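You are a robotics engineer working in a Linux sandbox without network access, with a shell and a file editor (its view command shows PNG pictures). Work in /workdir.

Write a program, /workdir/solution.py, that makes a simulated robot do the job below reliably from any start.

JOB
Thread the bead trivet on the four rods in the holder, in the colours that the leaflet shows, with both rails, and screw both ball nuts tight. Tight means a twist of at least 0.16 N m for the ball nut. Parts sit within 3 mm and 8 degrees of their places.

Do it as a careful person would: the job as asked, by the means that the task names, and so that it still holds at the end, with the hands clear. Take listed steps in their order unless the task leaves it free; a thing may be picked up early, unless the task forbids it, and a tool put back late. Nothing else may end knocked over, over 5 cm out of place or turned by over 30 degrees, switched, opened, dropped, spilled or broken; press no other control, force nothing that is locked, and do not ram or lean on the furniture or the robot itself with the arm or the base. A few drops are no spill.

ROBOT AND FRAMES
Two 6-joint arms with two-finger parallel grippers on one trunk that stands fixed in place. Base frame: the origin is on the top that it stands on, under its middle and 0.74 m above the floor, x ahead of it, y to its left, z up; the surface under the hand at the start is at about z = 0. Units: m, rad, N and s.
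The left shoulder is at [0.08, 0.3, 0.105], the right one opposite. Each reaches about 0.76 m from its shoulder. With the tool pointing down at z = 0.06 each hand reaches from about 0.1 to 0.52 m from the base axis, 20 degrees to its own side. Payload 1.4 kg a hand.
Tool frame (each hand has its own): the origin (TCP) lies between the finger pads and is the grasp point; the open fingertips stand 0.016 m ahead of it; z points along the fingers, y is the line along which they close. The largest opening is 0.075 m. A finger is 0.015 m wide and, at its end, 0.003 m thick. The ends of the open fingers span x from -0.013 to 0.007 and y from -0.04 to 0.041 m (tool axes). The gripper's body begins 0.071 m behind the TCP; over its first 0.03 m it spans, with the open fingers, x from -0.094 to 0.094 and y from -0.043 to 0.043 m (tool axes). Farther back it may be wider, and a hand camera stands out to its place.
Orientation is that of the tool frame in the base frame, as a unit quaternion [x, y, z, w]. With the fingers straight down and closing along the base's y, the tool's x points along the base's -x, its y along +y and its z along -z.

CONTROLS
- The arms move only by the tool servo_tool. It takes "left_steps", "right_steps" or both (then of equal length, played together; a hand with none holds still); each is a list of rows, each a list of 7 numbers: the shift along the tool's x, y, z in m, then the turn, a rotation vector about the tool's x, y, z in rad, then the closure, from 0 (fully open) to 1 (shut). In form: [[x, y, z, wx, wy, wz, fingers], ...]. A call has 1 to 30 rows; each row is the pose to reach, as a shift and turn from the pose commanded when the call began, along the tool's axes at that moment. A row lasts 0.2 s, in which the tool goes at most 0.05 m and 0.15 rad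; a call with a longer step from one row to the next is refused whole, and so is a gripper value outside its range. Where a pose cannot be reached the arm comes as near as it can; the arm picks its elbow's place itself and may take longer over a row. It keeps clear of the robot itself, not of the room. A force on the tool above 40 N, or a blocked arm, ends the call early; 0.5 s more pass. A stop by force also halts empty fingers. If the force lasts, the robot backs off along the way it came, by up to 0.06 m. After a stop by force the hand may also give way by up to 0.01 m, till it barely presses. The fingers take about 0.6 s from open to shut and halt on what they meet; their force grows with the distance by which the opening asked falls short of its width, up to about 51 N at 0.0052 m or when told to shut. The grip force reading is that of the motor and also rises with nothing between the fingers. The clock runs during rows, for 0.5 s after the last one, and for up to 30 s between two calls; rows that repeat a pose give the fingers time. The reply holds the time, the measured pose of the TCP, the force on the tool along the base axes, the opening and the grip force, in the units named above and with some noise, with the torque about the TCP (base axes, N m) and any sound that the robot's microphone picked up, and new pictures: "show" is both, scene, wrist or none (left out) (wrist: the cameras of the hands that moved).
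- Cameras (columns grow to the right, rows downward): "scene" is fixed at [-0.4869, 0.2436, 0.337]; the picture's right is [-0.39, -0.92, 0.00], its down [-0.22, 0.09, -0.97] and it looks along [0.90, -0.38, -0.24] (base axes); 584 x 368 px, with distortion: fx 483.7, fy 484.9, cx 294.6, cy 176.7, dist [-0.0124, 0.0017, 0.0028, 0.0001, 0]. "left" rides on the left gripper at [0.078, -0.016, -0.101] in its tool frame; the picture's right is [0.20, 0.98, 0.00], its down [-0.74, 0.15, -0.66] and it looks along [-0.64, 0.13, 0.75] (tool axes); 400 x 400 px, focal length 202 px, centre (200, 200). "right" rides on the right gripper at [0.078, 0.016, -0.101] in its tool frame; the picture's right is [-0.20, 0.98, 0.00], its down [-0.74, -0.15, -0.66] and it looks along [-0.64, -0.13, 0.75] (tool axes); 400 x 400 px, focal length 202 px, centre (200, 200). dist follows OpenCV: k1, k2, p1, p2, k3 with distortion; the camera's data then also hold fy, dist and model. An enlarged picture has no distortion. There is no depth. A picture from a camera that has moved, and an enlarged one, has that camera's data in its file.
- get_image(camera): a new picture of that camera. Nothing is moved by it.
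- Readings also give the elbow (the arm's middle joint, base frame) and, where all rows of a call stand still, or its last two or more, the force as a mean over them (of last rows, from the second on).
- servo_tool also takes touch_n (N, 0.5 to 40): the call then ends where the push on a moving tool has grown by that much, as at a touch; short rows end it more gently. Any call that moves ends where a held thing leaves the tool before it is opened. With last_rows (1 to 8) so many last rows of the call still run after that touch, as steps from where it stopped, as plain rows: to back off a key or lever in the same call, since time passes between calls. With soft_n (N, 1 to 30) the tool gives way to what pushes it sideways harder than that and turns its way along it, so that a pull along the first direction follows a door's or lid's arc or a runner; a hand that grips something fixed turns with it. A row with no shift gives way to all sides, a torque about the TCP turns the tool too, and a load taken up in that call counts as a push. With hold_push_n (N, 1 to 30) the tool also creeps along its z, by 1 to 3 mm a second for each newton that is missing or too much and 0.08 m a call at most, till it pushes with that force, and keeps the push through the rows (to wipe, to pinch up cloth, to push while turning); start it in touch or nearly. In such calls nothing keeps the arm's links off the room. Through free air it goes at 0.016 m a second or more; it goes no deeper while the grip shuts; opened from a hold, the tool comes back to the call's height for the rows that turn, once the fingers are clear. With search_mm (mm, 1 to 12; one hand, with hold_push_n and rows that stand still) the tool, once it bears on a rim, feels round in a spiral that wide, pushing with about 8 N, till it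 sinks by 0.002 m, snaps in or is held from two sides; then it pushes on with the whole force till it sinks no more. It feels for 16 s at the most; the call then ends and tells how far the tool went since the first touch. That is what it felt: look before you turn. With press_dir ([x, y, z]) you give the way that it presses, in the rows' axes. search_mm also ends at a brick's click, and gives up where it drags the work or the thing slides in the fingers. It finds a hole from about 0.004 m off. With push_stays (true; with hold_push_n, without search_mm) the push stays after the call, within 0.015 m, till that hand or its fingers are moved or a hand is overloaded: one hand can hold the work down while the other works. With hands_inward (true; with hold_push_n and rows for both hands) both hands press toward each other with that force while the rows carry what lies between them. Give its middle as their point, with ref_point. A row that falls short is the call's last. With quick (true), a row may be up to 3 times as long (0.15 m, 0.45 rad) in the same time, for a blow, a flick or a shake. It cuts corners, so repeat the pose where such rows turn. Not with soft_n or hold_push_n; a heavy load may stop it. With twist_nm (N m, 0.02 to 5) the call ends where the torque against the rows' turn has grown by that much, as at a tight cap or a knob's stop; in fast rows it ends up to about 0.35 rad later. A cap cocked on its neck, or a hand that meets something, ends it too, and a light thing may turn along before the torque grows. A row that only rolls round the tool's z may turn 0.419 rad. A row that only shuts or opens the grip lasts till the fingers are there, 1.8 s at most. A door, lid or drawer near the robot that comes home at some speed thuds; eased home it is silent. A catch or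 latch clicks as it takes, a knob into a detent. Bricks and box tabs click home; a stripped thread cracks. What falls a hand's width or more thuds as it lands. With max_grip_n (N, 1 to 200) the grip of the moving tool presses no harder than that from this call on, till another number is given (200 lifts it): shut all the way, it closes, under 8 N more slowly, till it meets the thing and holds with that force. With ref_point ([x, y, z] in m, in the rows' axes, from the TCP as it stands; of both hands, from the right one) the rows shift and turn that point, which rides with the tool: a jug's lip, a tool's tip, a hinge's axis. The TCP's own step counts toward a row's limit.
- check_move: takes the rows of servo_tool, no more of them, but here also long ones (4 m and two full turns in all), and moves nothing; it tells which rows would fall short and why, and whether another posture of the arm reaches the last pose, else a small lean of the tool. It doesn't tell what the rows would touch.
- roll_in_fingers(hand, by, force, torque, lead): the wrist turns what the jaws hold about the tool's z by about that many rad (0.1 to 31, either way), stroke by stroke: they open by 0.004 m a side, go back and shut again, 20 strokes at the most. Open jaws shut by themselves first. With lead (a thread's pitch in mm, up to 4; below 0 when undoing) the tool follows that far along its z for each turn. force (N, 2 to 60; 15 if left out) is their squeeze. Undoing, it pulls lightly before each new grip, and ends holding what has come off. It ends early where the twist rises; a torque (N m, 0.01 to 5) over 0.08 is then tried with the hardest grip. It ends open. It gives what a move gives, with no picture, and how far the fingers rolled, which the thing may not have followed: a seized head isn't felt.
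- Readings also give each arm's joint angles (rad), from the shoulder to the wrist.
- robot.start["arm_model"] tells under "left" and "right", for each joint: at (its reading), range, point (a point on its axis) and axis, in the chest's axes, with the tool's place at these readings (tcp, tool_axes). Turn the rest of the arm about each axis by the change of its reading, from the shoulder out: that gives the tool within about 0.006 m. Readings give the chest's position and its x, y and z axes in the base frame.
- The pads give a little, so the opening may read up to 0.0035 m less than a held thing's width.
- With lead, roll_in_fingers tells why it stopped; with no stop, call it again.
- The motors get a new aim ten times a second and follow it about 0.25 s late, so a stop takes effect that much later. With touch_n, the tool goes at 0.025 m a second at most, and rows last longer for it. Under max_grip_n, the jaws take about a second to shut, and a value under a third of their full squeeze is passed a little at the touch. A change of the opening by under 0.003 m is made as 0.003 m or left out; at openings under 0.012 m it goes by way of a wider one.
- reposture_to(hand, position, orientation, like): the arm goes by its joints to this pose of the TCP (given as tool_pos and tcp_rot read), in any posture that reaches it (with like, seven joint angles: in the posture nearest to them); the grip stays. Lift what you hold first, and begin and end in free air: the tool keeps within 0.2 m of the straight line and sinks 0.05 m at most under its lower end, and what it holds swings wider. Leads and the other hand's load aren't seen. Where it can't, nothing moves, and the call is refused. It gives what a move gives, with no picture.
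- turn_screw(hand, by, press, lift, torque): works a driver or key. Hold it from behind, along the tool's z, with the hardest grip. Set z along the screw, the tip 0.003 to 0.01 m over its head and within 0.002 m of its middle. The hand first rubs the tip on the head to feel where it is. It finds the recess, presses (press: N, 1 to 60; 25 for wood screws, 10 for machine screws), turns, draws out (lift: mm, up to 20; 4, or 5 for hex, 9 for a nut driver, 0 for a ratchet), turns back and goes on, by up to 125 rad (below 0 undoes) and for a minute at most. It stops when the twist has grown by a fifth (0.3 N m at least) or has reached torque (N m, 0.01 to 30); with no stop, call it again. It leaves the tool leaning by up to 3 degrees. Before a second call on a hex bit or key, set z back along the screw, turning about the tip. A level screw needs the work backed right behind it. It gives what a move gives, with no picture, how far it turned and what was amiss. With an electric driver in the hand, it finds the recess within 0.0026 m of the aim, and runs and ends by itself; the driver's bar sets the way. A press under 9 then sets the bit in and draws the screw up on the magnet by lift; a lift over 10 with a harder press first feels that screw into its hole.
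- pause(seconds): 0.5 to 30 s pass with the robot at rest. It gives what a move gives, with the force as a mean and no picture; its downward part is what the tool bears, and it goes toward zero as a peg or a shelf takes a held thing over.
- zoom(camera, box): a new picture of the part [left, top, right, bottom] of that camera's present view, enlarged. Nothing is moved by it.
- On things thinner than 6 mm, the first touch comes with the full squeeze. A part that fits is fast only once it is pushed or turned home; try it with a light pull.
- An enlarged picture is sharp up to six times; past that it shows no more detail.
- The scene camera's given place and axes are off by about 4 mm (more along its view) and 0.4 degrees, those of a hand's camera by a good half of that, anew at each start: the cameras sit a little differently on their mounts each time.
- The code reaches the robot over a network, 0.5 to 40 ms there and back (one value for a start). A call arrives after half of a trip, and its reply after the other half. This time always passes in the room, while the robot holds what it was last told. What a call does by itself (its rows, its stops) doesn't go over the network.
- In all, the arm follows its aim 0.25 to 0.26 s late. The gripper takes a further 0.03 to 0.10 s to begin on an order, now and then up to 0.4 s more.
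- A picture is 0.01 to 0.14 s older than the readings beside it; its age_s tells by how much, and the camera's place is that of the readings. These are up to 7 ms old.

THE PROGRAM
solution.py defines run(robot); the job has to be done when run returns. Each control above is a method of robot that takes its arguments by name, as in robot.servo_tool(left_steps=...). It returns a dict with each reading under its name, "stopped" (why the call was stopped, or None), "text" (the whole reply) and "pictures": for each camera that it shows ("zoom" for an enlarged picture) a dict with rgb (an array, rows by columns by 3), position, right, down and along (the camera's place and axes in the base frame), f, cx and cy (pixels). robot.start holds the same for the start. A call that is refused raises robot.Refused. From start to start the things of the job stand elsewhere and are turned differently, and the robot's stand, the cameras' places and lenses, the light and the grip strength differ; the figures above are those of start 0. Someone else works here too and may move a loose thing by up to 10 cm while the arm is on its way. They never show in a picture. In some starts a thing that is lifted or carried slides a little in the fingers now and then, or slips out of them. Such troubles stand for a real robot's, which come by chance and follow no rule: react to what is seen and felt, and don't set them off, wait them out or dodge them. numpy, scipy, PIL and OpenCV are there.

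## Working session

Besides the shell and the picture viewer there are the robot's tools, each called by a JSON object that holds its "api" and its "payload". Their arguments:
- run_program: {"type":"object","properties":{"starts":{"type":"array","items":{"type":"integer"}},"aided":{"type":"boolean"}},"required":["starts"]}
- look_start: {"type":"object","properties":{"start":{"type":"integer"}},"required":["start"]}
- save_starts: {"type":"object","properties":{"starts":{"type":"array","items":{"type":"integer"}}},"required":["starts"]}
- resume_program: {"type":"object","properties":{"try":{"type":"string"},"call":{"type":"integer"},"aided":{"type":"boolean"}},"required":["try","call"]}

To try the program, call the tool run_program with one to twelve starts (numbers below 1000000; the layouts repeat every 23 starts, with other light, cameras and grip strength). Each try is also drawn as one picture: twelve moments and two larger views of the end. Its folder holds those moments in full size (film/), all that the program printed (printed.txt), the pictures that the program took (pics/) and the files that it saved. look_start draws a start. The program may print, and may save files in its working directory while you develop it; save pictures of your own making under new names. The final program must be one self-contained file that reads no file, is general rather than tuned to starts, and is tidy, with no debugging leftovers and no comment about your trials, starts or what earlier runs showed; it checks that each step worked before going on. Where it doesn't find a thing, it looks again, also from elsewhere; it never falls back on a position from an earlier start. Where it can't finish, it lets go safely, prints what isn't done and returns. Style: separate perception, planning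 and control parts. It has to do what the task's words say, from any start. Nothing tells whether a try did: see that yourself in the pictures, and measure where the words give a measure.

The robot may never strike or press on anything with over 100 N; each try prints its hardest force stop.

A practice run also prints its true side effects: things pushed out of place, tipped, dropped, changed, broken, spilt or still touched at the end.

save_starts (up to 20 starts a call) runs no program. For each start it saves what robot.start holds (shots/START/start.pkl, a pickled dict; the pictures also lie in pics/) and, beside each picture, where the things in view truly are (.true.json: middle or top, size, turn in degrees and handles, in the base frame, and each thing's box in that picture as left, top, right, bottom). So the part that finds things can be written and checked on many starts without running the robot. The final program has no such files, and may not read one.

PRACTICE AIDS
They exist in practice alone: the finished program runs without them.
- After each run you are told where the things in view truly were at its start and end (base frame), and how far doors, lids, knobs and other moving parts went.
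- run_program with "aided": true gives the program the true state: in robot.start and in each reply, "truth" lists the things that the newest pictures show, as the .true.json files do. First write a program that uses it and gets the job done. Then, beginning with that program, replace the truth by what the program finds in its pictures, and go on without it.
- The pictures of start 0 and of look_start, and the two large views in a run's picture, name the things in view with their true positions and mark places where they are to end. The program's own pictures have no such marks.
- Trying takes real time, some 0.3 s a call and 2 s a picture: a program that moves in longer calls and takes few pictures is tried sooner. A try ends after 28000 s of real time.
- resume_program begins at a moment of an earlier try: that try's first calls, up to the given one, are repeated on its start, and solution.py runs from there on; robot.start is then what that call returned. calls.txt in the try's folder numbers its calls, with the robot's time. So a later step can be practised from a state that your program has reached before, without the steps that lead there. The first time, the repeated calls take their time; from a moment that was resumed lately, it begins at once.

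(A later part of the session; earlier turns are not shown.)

View /workdir/tmp/a.png

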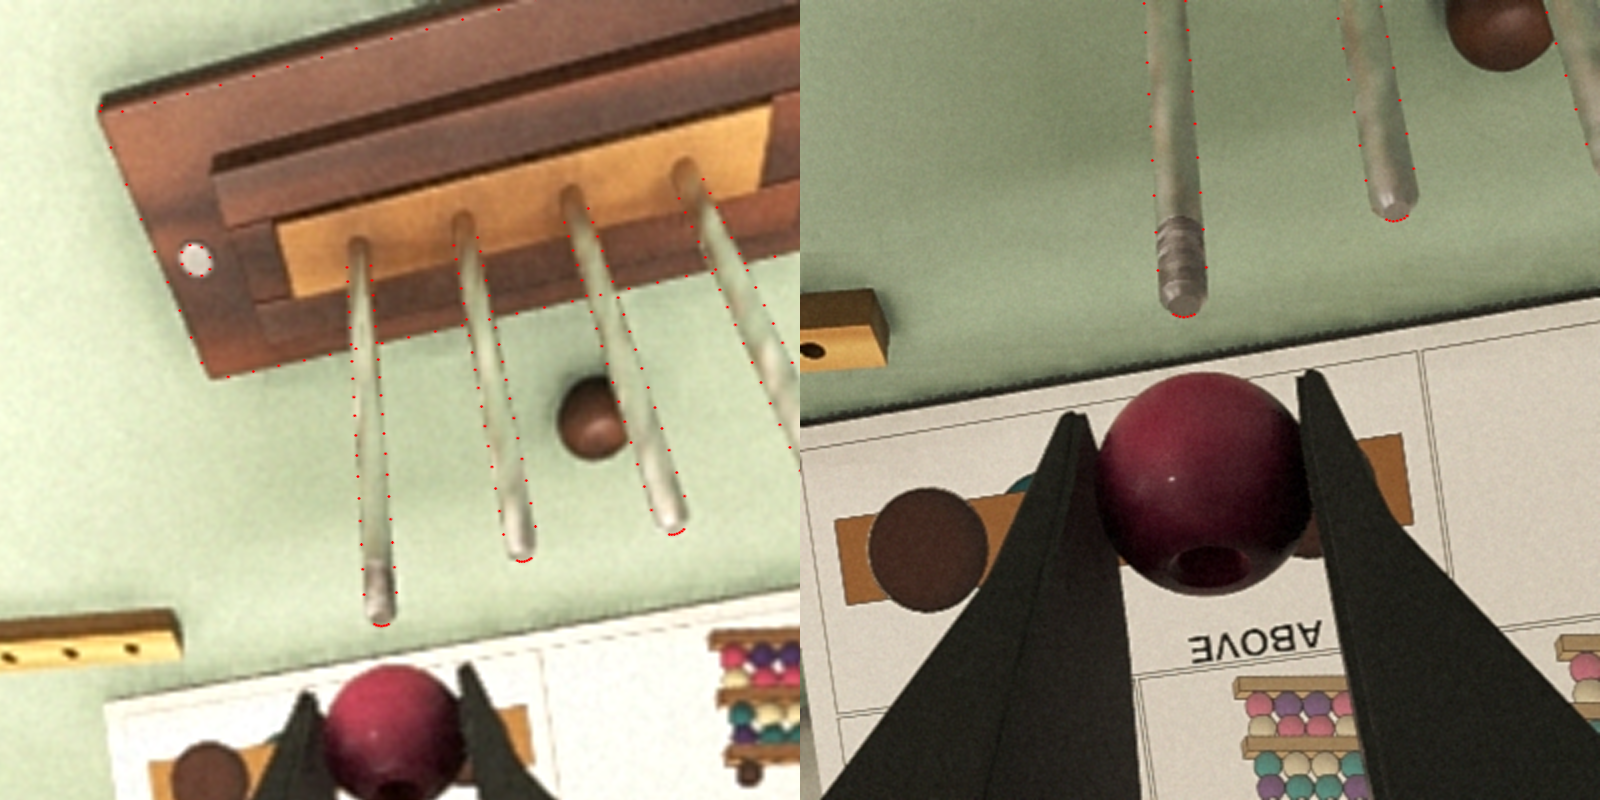

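```bash
cd /workdir && ls -la . src exp dev runs | head -120 && wc -l src/*.py
```

```text
.:
total 128
drwxr-xr-x 11 agent agent  4096 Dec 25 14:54 .
drwxr-xr-x 22 root  root   4096 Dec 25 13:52 ..
drwxr-xr-x  2 agent agent  4096 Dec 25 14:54 __pycache__
-rwxr-xr-x  1 agent agent   264 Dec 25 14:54 build.sh
drwxr-xr-x  2 agent agent  4096 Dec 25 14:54 dev
drwxr-xr-x  2 agent agent  4096 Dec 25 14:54 exp
-rw-r--r--  1 agent agent  1392 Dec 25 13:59 kin.py
-rw-r--r--  1 agent agent   602 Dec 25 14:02 mont.py
drwxr-xr-x  2 agent agent  4096 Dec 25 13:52 pics
drwxr-xr-x 23 agent agent  4096 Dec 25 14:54 runs
drwxr-xr-x 22 agent agent  4096 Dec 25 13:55 shots
-rw-r--r--  1 agent agent 66111 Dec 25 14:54 solution.py
drwxr-xr-x  2 agent agent  4096 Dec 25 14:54 src
drwxr-xr-x  3 agent agent  4096 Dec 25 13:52 start0
drwxr-xr-x  2 agent agent  4096 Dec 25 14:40 tmp

dev:
total 20
drwxr-xr-x  2 agent agent 4096 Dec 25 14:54 .
drwxr-xr-x 11 agent agent 4096 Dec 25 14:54 ..
-rw-r--r--  1 agent agent 3892 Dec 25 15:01 lib.py
-rw-r--r--  1 agent agent  851 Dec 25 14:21 load.py
-rw-r--r--  1 agent agent  955 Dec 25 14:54 rec.py

exp:
total 40
drwxr-xr-x  2 agent agent 4096 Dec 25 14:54 .
drwxr-xr-x 11 agent agent 4096 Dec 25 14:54 ..
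-rw-r--r--  1 agent agent 3623 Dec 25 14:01 base.py
-rw-r--r--  1 agent agent  666 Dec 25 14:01 e1.py
-rw-r--r--  1 agent agent 1310 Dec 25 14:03 e2.py
-rw-r--r--  1 agent agent 1707 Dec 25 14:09 e3.py
-rw-r--r--  1 agent agent  867 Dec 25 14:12 e4.py
-rw-r--r--  1 agent agent 1103 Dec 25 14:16 e5.py
-rw-r--r--  1 agent agent 1234 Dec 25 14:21 e6.py
-rw-r--r--  1 agent agent 3772 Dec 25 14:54 f1.py

runs:
total 92
drwxr-xr-x 23 agent agent 4096 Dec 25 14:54 .
drwxr-xr-x 11 agent agent 4096 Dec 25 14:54 ..
drwxr-xr-x  3 agent agent 4096 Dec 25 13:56 002_start1
drwxr-xr-x  4 agent agent 4096 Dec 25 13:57 003_start16
drwxr-xr-x  4 agent agent 4096 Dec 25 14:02 004_start14
drwxr-xr-x  4 agent agent 4096 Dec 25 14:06 005_start14
drwxr-xr-x  4 agent agent 4096 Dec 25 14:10 006_start14
drwxr-xr-x  4 agent agent 4096 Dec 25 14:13 007_start16
drwxr-xr-x  4 agent agent 4096 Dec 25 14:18 008_start16
drwxr-xr-x  4 agent agent 4096 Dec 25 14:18 008_start7
drwxr-xr-x  4 agent agent 4096 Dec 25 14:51 009_start12
drwxr-xr-x  4 agent agent 4096 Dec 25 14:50 009_start4
drwxr-xr-x  4 agent agent 4096 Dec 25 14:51 009_start9
drwxr-xr-x  4 agent agent 4096 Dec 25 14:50 010_start0
drwxr-xr-x  4 agent agent 4096 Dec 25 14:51 010_start11
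drwxr-xr-x  4 agent agent 4096 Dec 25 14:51 010_start15
drwxr-xr-x  4 agent agent 4096 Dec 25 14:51 010_start16
drwxr-xr-x  4 agent agent 4096 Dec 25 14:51 010_start18
drwxr-xr-x  4 agent agent 4096 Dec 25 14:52 010_start19
drwxr-xr-x  4 agent agent 4096 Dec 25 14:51 010_start2
drwxr-xr-x  4 agent agent 4096 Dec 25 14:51 010_start7
drwxr-xr-x  4 agent agent 4096 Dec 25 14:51 010_start8
drwxr-xr-x  4 agent agent 4096 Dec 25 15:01 011_start0

src:
total 92
drwxr-xr-x  2 agent agent 4096 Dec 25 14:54 .
drwxr-xr-x 11 agent agent 4096 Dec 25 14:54 ..
-rw-r--r--  1 agent agent  446 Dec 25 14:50 00_head.py
-rw-r--r--  1 agent agent 6321 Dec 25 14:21 10_geometry.py
-rw-r--r--  1 agent agent 2172 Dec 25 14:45 15_shapes.py
-rw-r--r--  1 agent agent 5288 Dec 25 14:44 20_view.py
-rw-r--r--  1 agent agent 6749 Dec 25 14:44 22_balls.py
-rw-r--r--  1 agent agent 5407 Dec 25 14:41 24_calibrate.py
-rw-r--r--  1 agent agent 4566 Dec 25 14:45 26_patterns.py
-rw-r--r--  1 agent agent 5987 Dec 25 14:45 28_edges.py
-rw-r--r--  1 agent agent 1322 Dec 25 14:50 30_scene.py
-rw-r--r--  1 agent agent 7778 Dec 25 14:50 40_space.py
-rw-r--r--  1 agent agent 3488 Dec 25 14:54 42_grasps.py
-rw-r--r--  1 agent agent 8096 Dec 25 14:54 50_arm.py
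-rw-r--r--  1 agent agent 3764 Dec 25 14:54 60_job.py
   13 src/00_head.py
  155 src/10_geometry.py
   55 src/15_shapes.py
  113 src/20_view.py
  138 src/22_balls.py
   99 src/24_calibrate.py
   95 src/26_patterns.py
  119 src/28_edges.py
   46 src/30_scene.py
  150 src/40_space.py
   91 src/42_grasps.py
  151 src/50_arm.py
   81 src/60_job.py
 1306 total
```

```bash
cd /workdir && cat src/00_head.py src/10_geometry.py src/15_shapes.py src/20_view.py
```

```text
"""Threads a bead trivet on the four rods of its holder and screws both ball nuts tight."""

from dataclasses import dataclass, field
from functools import cached_property, lru_cache

import cv2
import numpy as np
from scipy import ndimage
from scipy.optimize import least_squares
from scipy.sparse.csgraph import dijkstra
from scipy.spatial import ConvexHull
from scipy.spatial.distance import cdist
from scipy.spatial.transform import Rotation


# ======================================================================================
# Geometry and kinematics
# ======================================================================================

UP = np.array([0.0, 0.0, 1.0])


def unit(v):
    v = np.asarray(v, float)
    return v / np.maximum(np.linalg.norm(v, axis=-1, keepdims=True), 1e-12)


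def rot(vector):
    return Rotation.from_rotvec(vector).as_matrix()


def rotvec(matrix):
    return Rotation.from_matrix(matrix).as_rotvec()


def about(axis, angle):
    """Rotation matrices about base axis 0, 1 or 2, for one angle or an array of them."""
    angle = np.asarray(angle, float)
    out = np.zeros(angle.shape + (3, 3))
    i, j = (axis + 1) % 3, (axis + 2) % 3
    out[..., axis, axis] = 1.0
    out[..., i, i] = out[..., j, j] = np.cos(angle)
    out[..., j, i] = np.sin(angle)
    out[..., i, j] = -np.sin(angle)
    return out


def frame(rotation=None, origin=(0.0, 0.0, 0.0)):
    """Homogeneous transforms from rotations and origins (either may be an array of them)."""
    rotation = np.eye(3) if rotation is None else np.asarray(rotation)
    origin = np.asarray(origin, float)
    out = np.zeros(np.broadcast_shapes(rotation.shape[:-2], origin.shape[:-1]) + (4, 4))
    out[..., :3, :3] = rotation
    out[..., :3, 3] = origin
    out[..., 3, 3] = 1.0
    return out


def level_frame(x, y, yaw, z=0.0):
    return frame(about(2, yaw), np.stack(np.broadcast_arrays(x, y, z), -1))


def inverse(pose):
    back = np.swapaxes(pose[..., :3, :3], -1, -2)
    return frame(back, -np.einsum("...ij,...j->...i", back, pose[..., :3, 3]))


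def carry(pose, points):
    """Points given in a frame, expressed in that frame's parent."""
    points = np.asarray(points, float)
    if pose.ndim == 2:
        return points @ pose[:3, :3].T + pose[:3, 3]
    return points @ np.swapaxes(pose[..., :3, :3], -1, -2) + pose[..., None, :3, 3]


def shifted(pose, offset):
    return frame(pose[..., :3, :3], pose[..., :3, 3] + offset)


def nudged(pose, twist):
    """The pose turned and shifted a little along its own axes."""
    return pose @ frame(rot(twist[:3]), twist[3:])


def heading(vector):
    return np.arctan2(vector[..., 1], vector[..., 0])


def wrap(angle, period=2 * np.pi):
    return (angle + period / 2) % period - period / 2


def angle_between(a, b):
    return np.arccos(np.clip(np.sum(unit(a) * unit(b), -1), -1.0, 1.0))


def hand_axes(yaw, tilt, lean=0.0):
    """Tool axes for fingers that point down, tilted toward the heading yaw and leaned sideways."""
    return about(2, yaw) @ about(1, -np.asarray(tilt)) @ about(0, lean) @ np.diag([-1.0, 1.0, -1.0])


class Chain:
    """Closed-form kinematics of one arm: a yaw joint, three pitch joints, a swing and a roll."""

    JOINTS = [0, 1, 3, 4, 5, 6]
    SQUARE = np.array([0.0, 0.0, np.pi / 2, np.pi / 2, np.pi / 2, 0.0])

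    def __init__(self, model, chest):
        turns = self.SQUARE - np.array(model["at"])[self.JOINTS]
        moved, points, axes = np.eye(4), [], []
        for joint, turn in zip(self.JOINTS, turns):
            point, axis = np.array(model["point"][joint]) + chest, unit(model["axis"][joint])
            points.append(carry(moved, point))
            axes.append(moved[:3, :3] @ axis)
            moved = moved @ frame(rot(axis * turn), point - rot(axis * turn) @ point)
        flat = np.array([1.0, 0.0, 1.0])
        wrist = np.array([points[5][0], points[0][1], points[4][2]])
        self.limits = np.array(model["range"])[self.JOINTS]
        self.signs = np.sign([axes[0][2], axes[1][1], axes[2][1], axes[3][1], axes[4][0], axes[5][2]])
        self.foot = points[0] * [1.0, 1.0, 0.0]
        self.links = [(b - a) * flat for a, b in zip([self.foot] + points[1:4], points[1:4] + [wrist])]
        self.tool = frame(hand_axes(0.0, 0.0), (carry(moved, np.array(model["tcp"]) + chest) - wrist) * flat)

    def skeleton(self, q):
        """Shoulder, elbow, forearm end and wrist, and the pose of the tool."""
        a = (np.asarray(q) - self.SQUARE) * self.signs
        axes = about(2, a[..., 0])
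        points = [self.foot + axes @ self.links[0]]
        for k in (1, 2, 3):
            axes = axes @ about(1, a[..., k])
            points.append(points[-1] + axes @ self.links[k])
        axes = axes @ about(0, a[..., 4]) @ about(2, a[..., 5])
        return np.stack(points, -2), frame(axes, points[-1]) @ self.tool

    def forward(self, q):
        return self.skeleton(q)[1]

    def solve(self, pose):
        """Joint angles for tool poses, elbow up; NaN where the arm is too short."""
        wrist = pose @ inverse(self.tool)
        reach = wrist[..., :3, 3] - self.foot
        yaw = heading(reach)
        axes = about(2, -yaw) @ wrist[..., :3, :3]
        pitch = np.arctan2(axes[..., 0, 2], axes[..., 2, 2])
        swing = -np.arcsin(np.clip(axes[..., 1, 2], -1.0, 1.0))
        roll = np.arctan2(axes[..., 1, 0], axes[..., 1, 1])
        shoulder, upper, fore, drop = (link[0] + 1j * link[2] for link in self.links)
        span = np.hypot(reach[..., 0], reach[..., 1]) + 1j * reach[..., 2]
        span = span - shoulder - drop * np.exp(-1j * pitch)
        cosine = (abs(span) ** 2 + abs(upper) ** 2 - abs(fore) ** 2) / (2 * abs(span) * abs(upper))
        spread = np.where(np.abs(cosine) < 1, np.arccos(np.clip(cosine, -1.0, 1.0)), np.nan)
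        first = np.angle(upper) - np.angle(span) - spread
        with np.errstate(invalid="ignore"):
            second = wrap(np.angle(fore) - np.angle(span - upper * np.exp(-1j * first)) - first)
        a = np.stack([yaw, first, second, pitch - first - second, swing, roll], -1)
        return self.SQUARE + a * self.signs

    def slack(self, q):
        """Distance of the tightest joint from its limit; negative where the pose is out of reach."""
        room = np.minimum(q - self.limits[:, 0], self.limits[:, 1] - q)
        return np.nan_to_num(room.min(-1), nan=-1.0)

    def jacobian(self, q, point=(0.0, 0.0, 0.0)):
        """Shift of a point of the tool (rows 0-2) and turn of the tool (rows 3-5) per joint."""
        step = 1e-5
        here, there = self.forward(q), self.forward(q + step * np.eye(6))
        shift = carry(there, [point])[:, 0] - carry(here, point)
        return np.hstack([shift, rotvec(there[:, :3, :3] @ here[:3, :3].T)]).T / step


# ======================================================================================
# Shapes of the parts and of the gripper
# ======================================================================================

COLOURS = ("pink", "purple", "teal", "cream")
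BEAD_RADIUS, BEAD_HEIGHT = 0.0125, 0.022
NUT_RADIUS, NUT_DEPTH = 0.013, 0.012
RAIL = np.array([0.118, 0.018, 0.014])
TRAY_HEIGHT = 0.004
PLATE = np.array([0.190, 0.068, 0.010])
SOCKET = np.array([0.142, 0.038, 0.024])
ROD_RADIUS, TIP_RADIUS, RAIL_HOLE = 0.003, 0.0018, 0.0035
ROD_TIPS = np.array([[-0.0405, 0, 0.148], [-0.0135, 0, 0.1385], [0.0135, 0, 0.1385], [0.0405, 0, 0.148]])
SHEET, SHEET_SLOPE, SHEET_STAND = (0.420, 0.297), np.radians(60), 0.2
FULL_OPENING = 0.075


def corners(low, high):
    return np.array(np.meshgrid(*zip(low, high), indexing="ij")).reshape(3, -1).T


def ring(count):
    angles = np.arange(count) * 2 * np.pi / count
    return np.stack([np.cos(angles), np.sin(angles)], -1)


def finger(sign, opening):
    """Corners of one finger in the tool frame."""
    sections = [(0.016, -0.007, 0.0022), (-0.013, -0.024, 0.0066), (-0.060, -0.064, 0.025)]
    return np.array([[x, sign * (opening / 2 + y), z]
                     for z, back, thickness in sections for x in (back, 0.007) for y in (0.0, thickness)])


def gripper_pieces(opening):
    """Convex pieces of the gripper in the tool frame: both fingers and the palm."""
    half = max(0.043, opening / 2 + 0.027)
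    return [finger(-1, opening), finger(1, opening),
            corners([-0.094, -half, -0.095], [0.007, half, -0.061])]


def on_sheet(across, up):
    """Points of the leaflet's sheet, measured from its lower left corner, in the leaflet's frame."""
    across, up = np.broadcast_arrays(across, up)
    return np.stack([across - SHEET[0] / 2, up * np.cos(SHEET_SLOPE), up * np.sin(SHEET_SLOPE)], -1)


def leaflet_corners():
    sheet = on_sheet([0, SHEET[0], 0, SHEET[0]], [0, 0, SHEET[1], SHEET[1]])
    return np.vstack([sheet, sheet[:2] + [0, SHEET_STAND, 0]])


def box_corners(size, floor=0.0):
    return corners([-size[0] / 2, -size[1] / 2, floor], [size[0] / 2, size[1] / 2, floor + size[2]])


# ======================================================================================
# Perception
# ======================================================================================

class Calibration:
    """Where an arm's tool and camera truly are, given what its joints read."""

    SPREAD = np.r_[0.02, np.full(5, 0.012), np.full(3, 0.06), np.full(3, 0.003), 0.008, 0.005, 0.004]

    def __init__(self, chain, mount):
        self.chain, self.mount = chain, mount
        self.values = np.zeros(len(self.SPREAD))

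    def tool(self, q, values=None):
        v = self.values if values is None else values
        return shifted(nudged(self.chain.forward(q + v[:6]), v[6:12]), v[12:])

    def camera(self, q, values=None):
        return self.tool(q, values) @ self.mount

    def joints(self, pose):
        """The joint readings at which the tool truly has this pose."""
        v = self.values
        return self.chain.solve(shifted(pose, -v[12:]) @ inverse(nudged(np.eye(4), v[6:12]))) - v[:6]


def camera_pose(picture):
    axes = np.column_stack([picture["right"], picture["down"], picture["along"]])
    return frame(Rotation.from_matrix(axes).as_matrix(), picture["position"])


def tint(rgb):
    """Two numbers that tell a colour whatever its shade: red over green and blue over green."""
    return np.log((rgb[..., [0, 2]] + 0.04) / (rgb[..., 1:2] + 0.04))


class View:
    """One picture of a hand camera, with the pose from which it was taken."""

    def __init__(self, picture, calibration, opening):
        self.calibration = calibration
        self.focal, self.middle = picture["f"], np.array([picture["cx"], picture["cy"]])
        self.joints = calibration.chain.solve(camera_pose(picture) @ inverse(calibration.mount))
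        self.pose = calibration.camera(self.joints)
        self.rgb = picture["rgb"].astype(np.float32) / 255
        self.lab = cv2.cvtColor(self.rgb, cv2.COLOR_RGB2Lab) * np.float32([0.5, 1, 1])
        self.size = np.array(self.rgb.shape[1::-1])
        self.clear = np.ones(self.rgb.shape[:2], np.uint8)
        for piece in gripper_pieces(opening):
            self.cover(self.clear, carry(inverse(calibration.mount), piece), 0.012)

    @cached_property
    def surfaces(self):
        """How much each pixel looks like wood, like the table and like paper."""
        red, blue = np.moveaxis(tint(cv2.GaussianBlur(self.rgb, (0, 0), 0.7)), -1, 0)
        wood = np.clip((red - 0.3 * blue - 0.13) / 0.1, 0, 1) * (blue < 0.08)
        green = np.clip((-0.5 * (red + blue) - 0.03) / 0.04, 0, 1) * np.clip((0.1 - red) / 0.06, 0, 1)
        paper = (1 - wood) * (1 - green) * np.clip((self.rgb[..., 1] - 0.25) / 0.15, 0, 1)
        return np.dstack([wood, green * (1 - wood), paper]).astype(np.float32)

    def hide(self, points):
        """Takes what a convex body of the base frame covers out of the usable picture."""
        self.cover(self.clear, carry(inverse(self.pose), points))

    def cover(self, mask, points, margin=0.0):
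        """Blanks the outline of a convex body, given in the camera's frame, in a mask."""
        points = points[points[:, 2] > 0.005]
        if len(points) > 2:
            hull = cv2.convexHull(np.round(self.pixels(points) - 0.5).astype(np.int32))
            cv2.fillConvexPoly(mask, hull, 0)
            if margin:
                cv2.polylines(mask, [hull], True, 0, int(2 * margin * self.focal) + 1)

    def rays(self, pixels):
        flat = (np.asarray(pixels) - self.middle) / self.focal
        return unit(np.concatenate([flat, np.ones(flat.shape[:-1] + (1,))], -1))

    def pixels(self, points):
        """Where points of the camera's frame appear."""
        return points[..., :2] / np.maximum(points[..., 2:], 1e-4) * self.focal + self.middle

    def project(self, points):
        """Where points of the base frame appear."""
        return self.pixels(carry(inverse(self.pose), points))

    def ground(self, rays, height):
        """Where rays meet a level plane, and how far away."""
        rays = rays @ self.pose[:3, :3].T
        distance = (height - self.pose[2, 3]) / np.minimum(rays[..., 2], -1e-3)
        return self.pose[:3, 3] + rays * distance[..., None], distance

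    def sample(self, image, pixels, border=cv2.BORDER_REPLICATE):
        flat = (pixels.reshape(-1, 2) - 0.5).astype(np.float32)
        padded = np.resize(flat, (len(flat) // 1024 + 1, 1024, 2))
        values = cv2.remap(image, padded, None, cv2.INTER_LINEAR, borderMode=border)
        return values.reshape((-1,) + image.shape[2:])[:len(flat)].reshape(pixels.shape[:-1] + image.shape[2:])

    def shows(self, pixels):
        return self.sample(self.clear, pixels, cv2.BORDER_CONSTANT) > 0

    def grid(self, step):
        return np.stack(np.meshgrid(*(np.arange(step / 2, n, step) for n in self.size)), -1)


def crest(profiles, middle, reach):
    """Offset from the middle and height of each profile's highest point within reach of it."""
    window = profiles[:, middle - reach:middle + reach + 1]
    peak = np.clip(window.argmax(1), 1, 2 * reach - 1)
    before, top, after = (window[np.arange(len(window)), peak + k] for k in (-1, 0, 1))
    fine = np.clip((after - before) / np.maximum(2 * (2 * top - before - after), 1e-9), -1, 1)
    return peak - reach + fine, top
```

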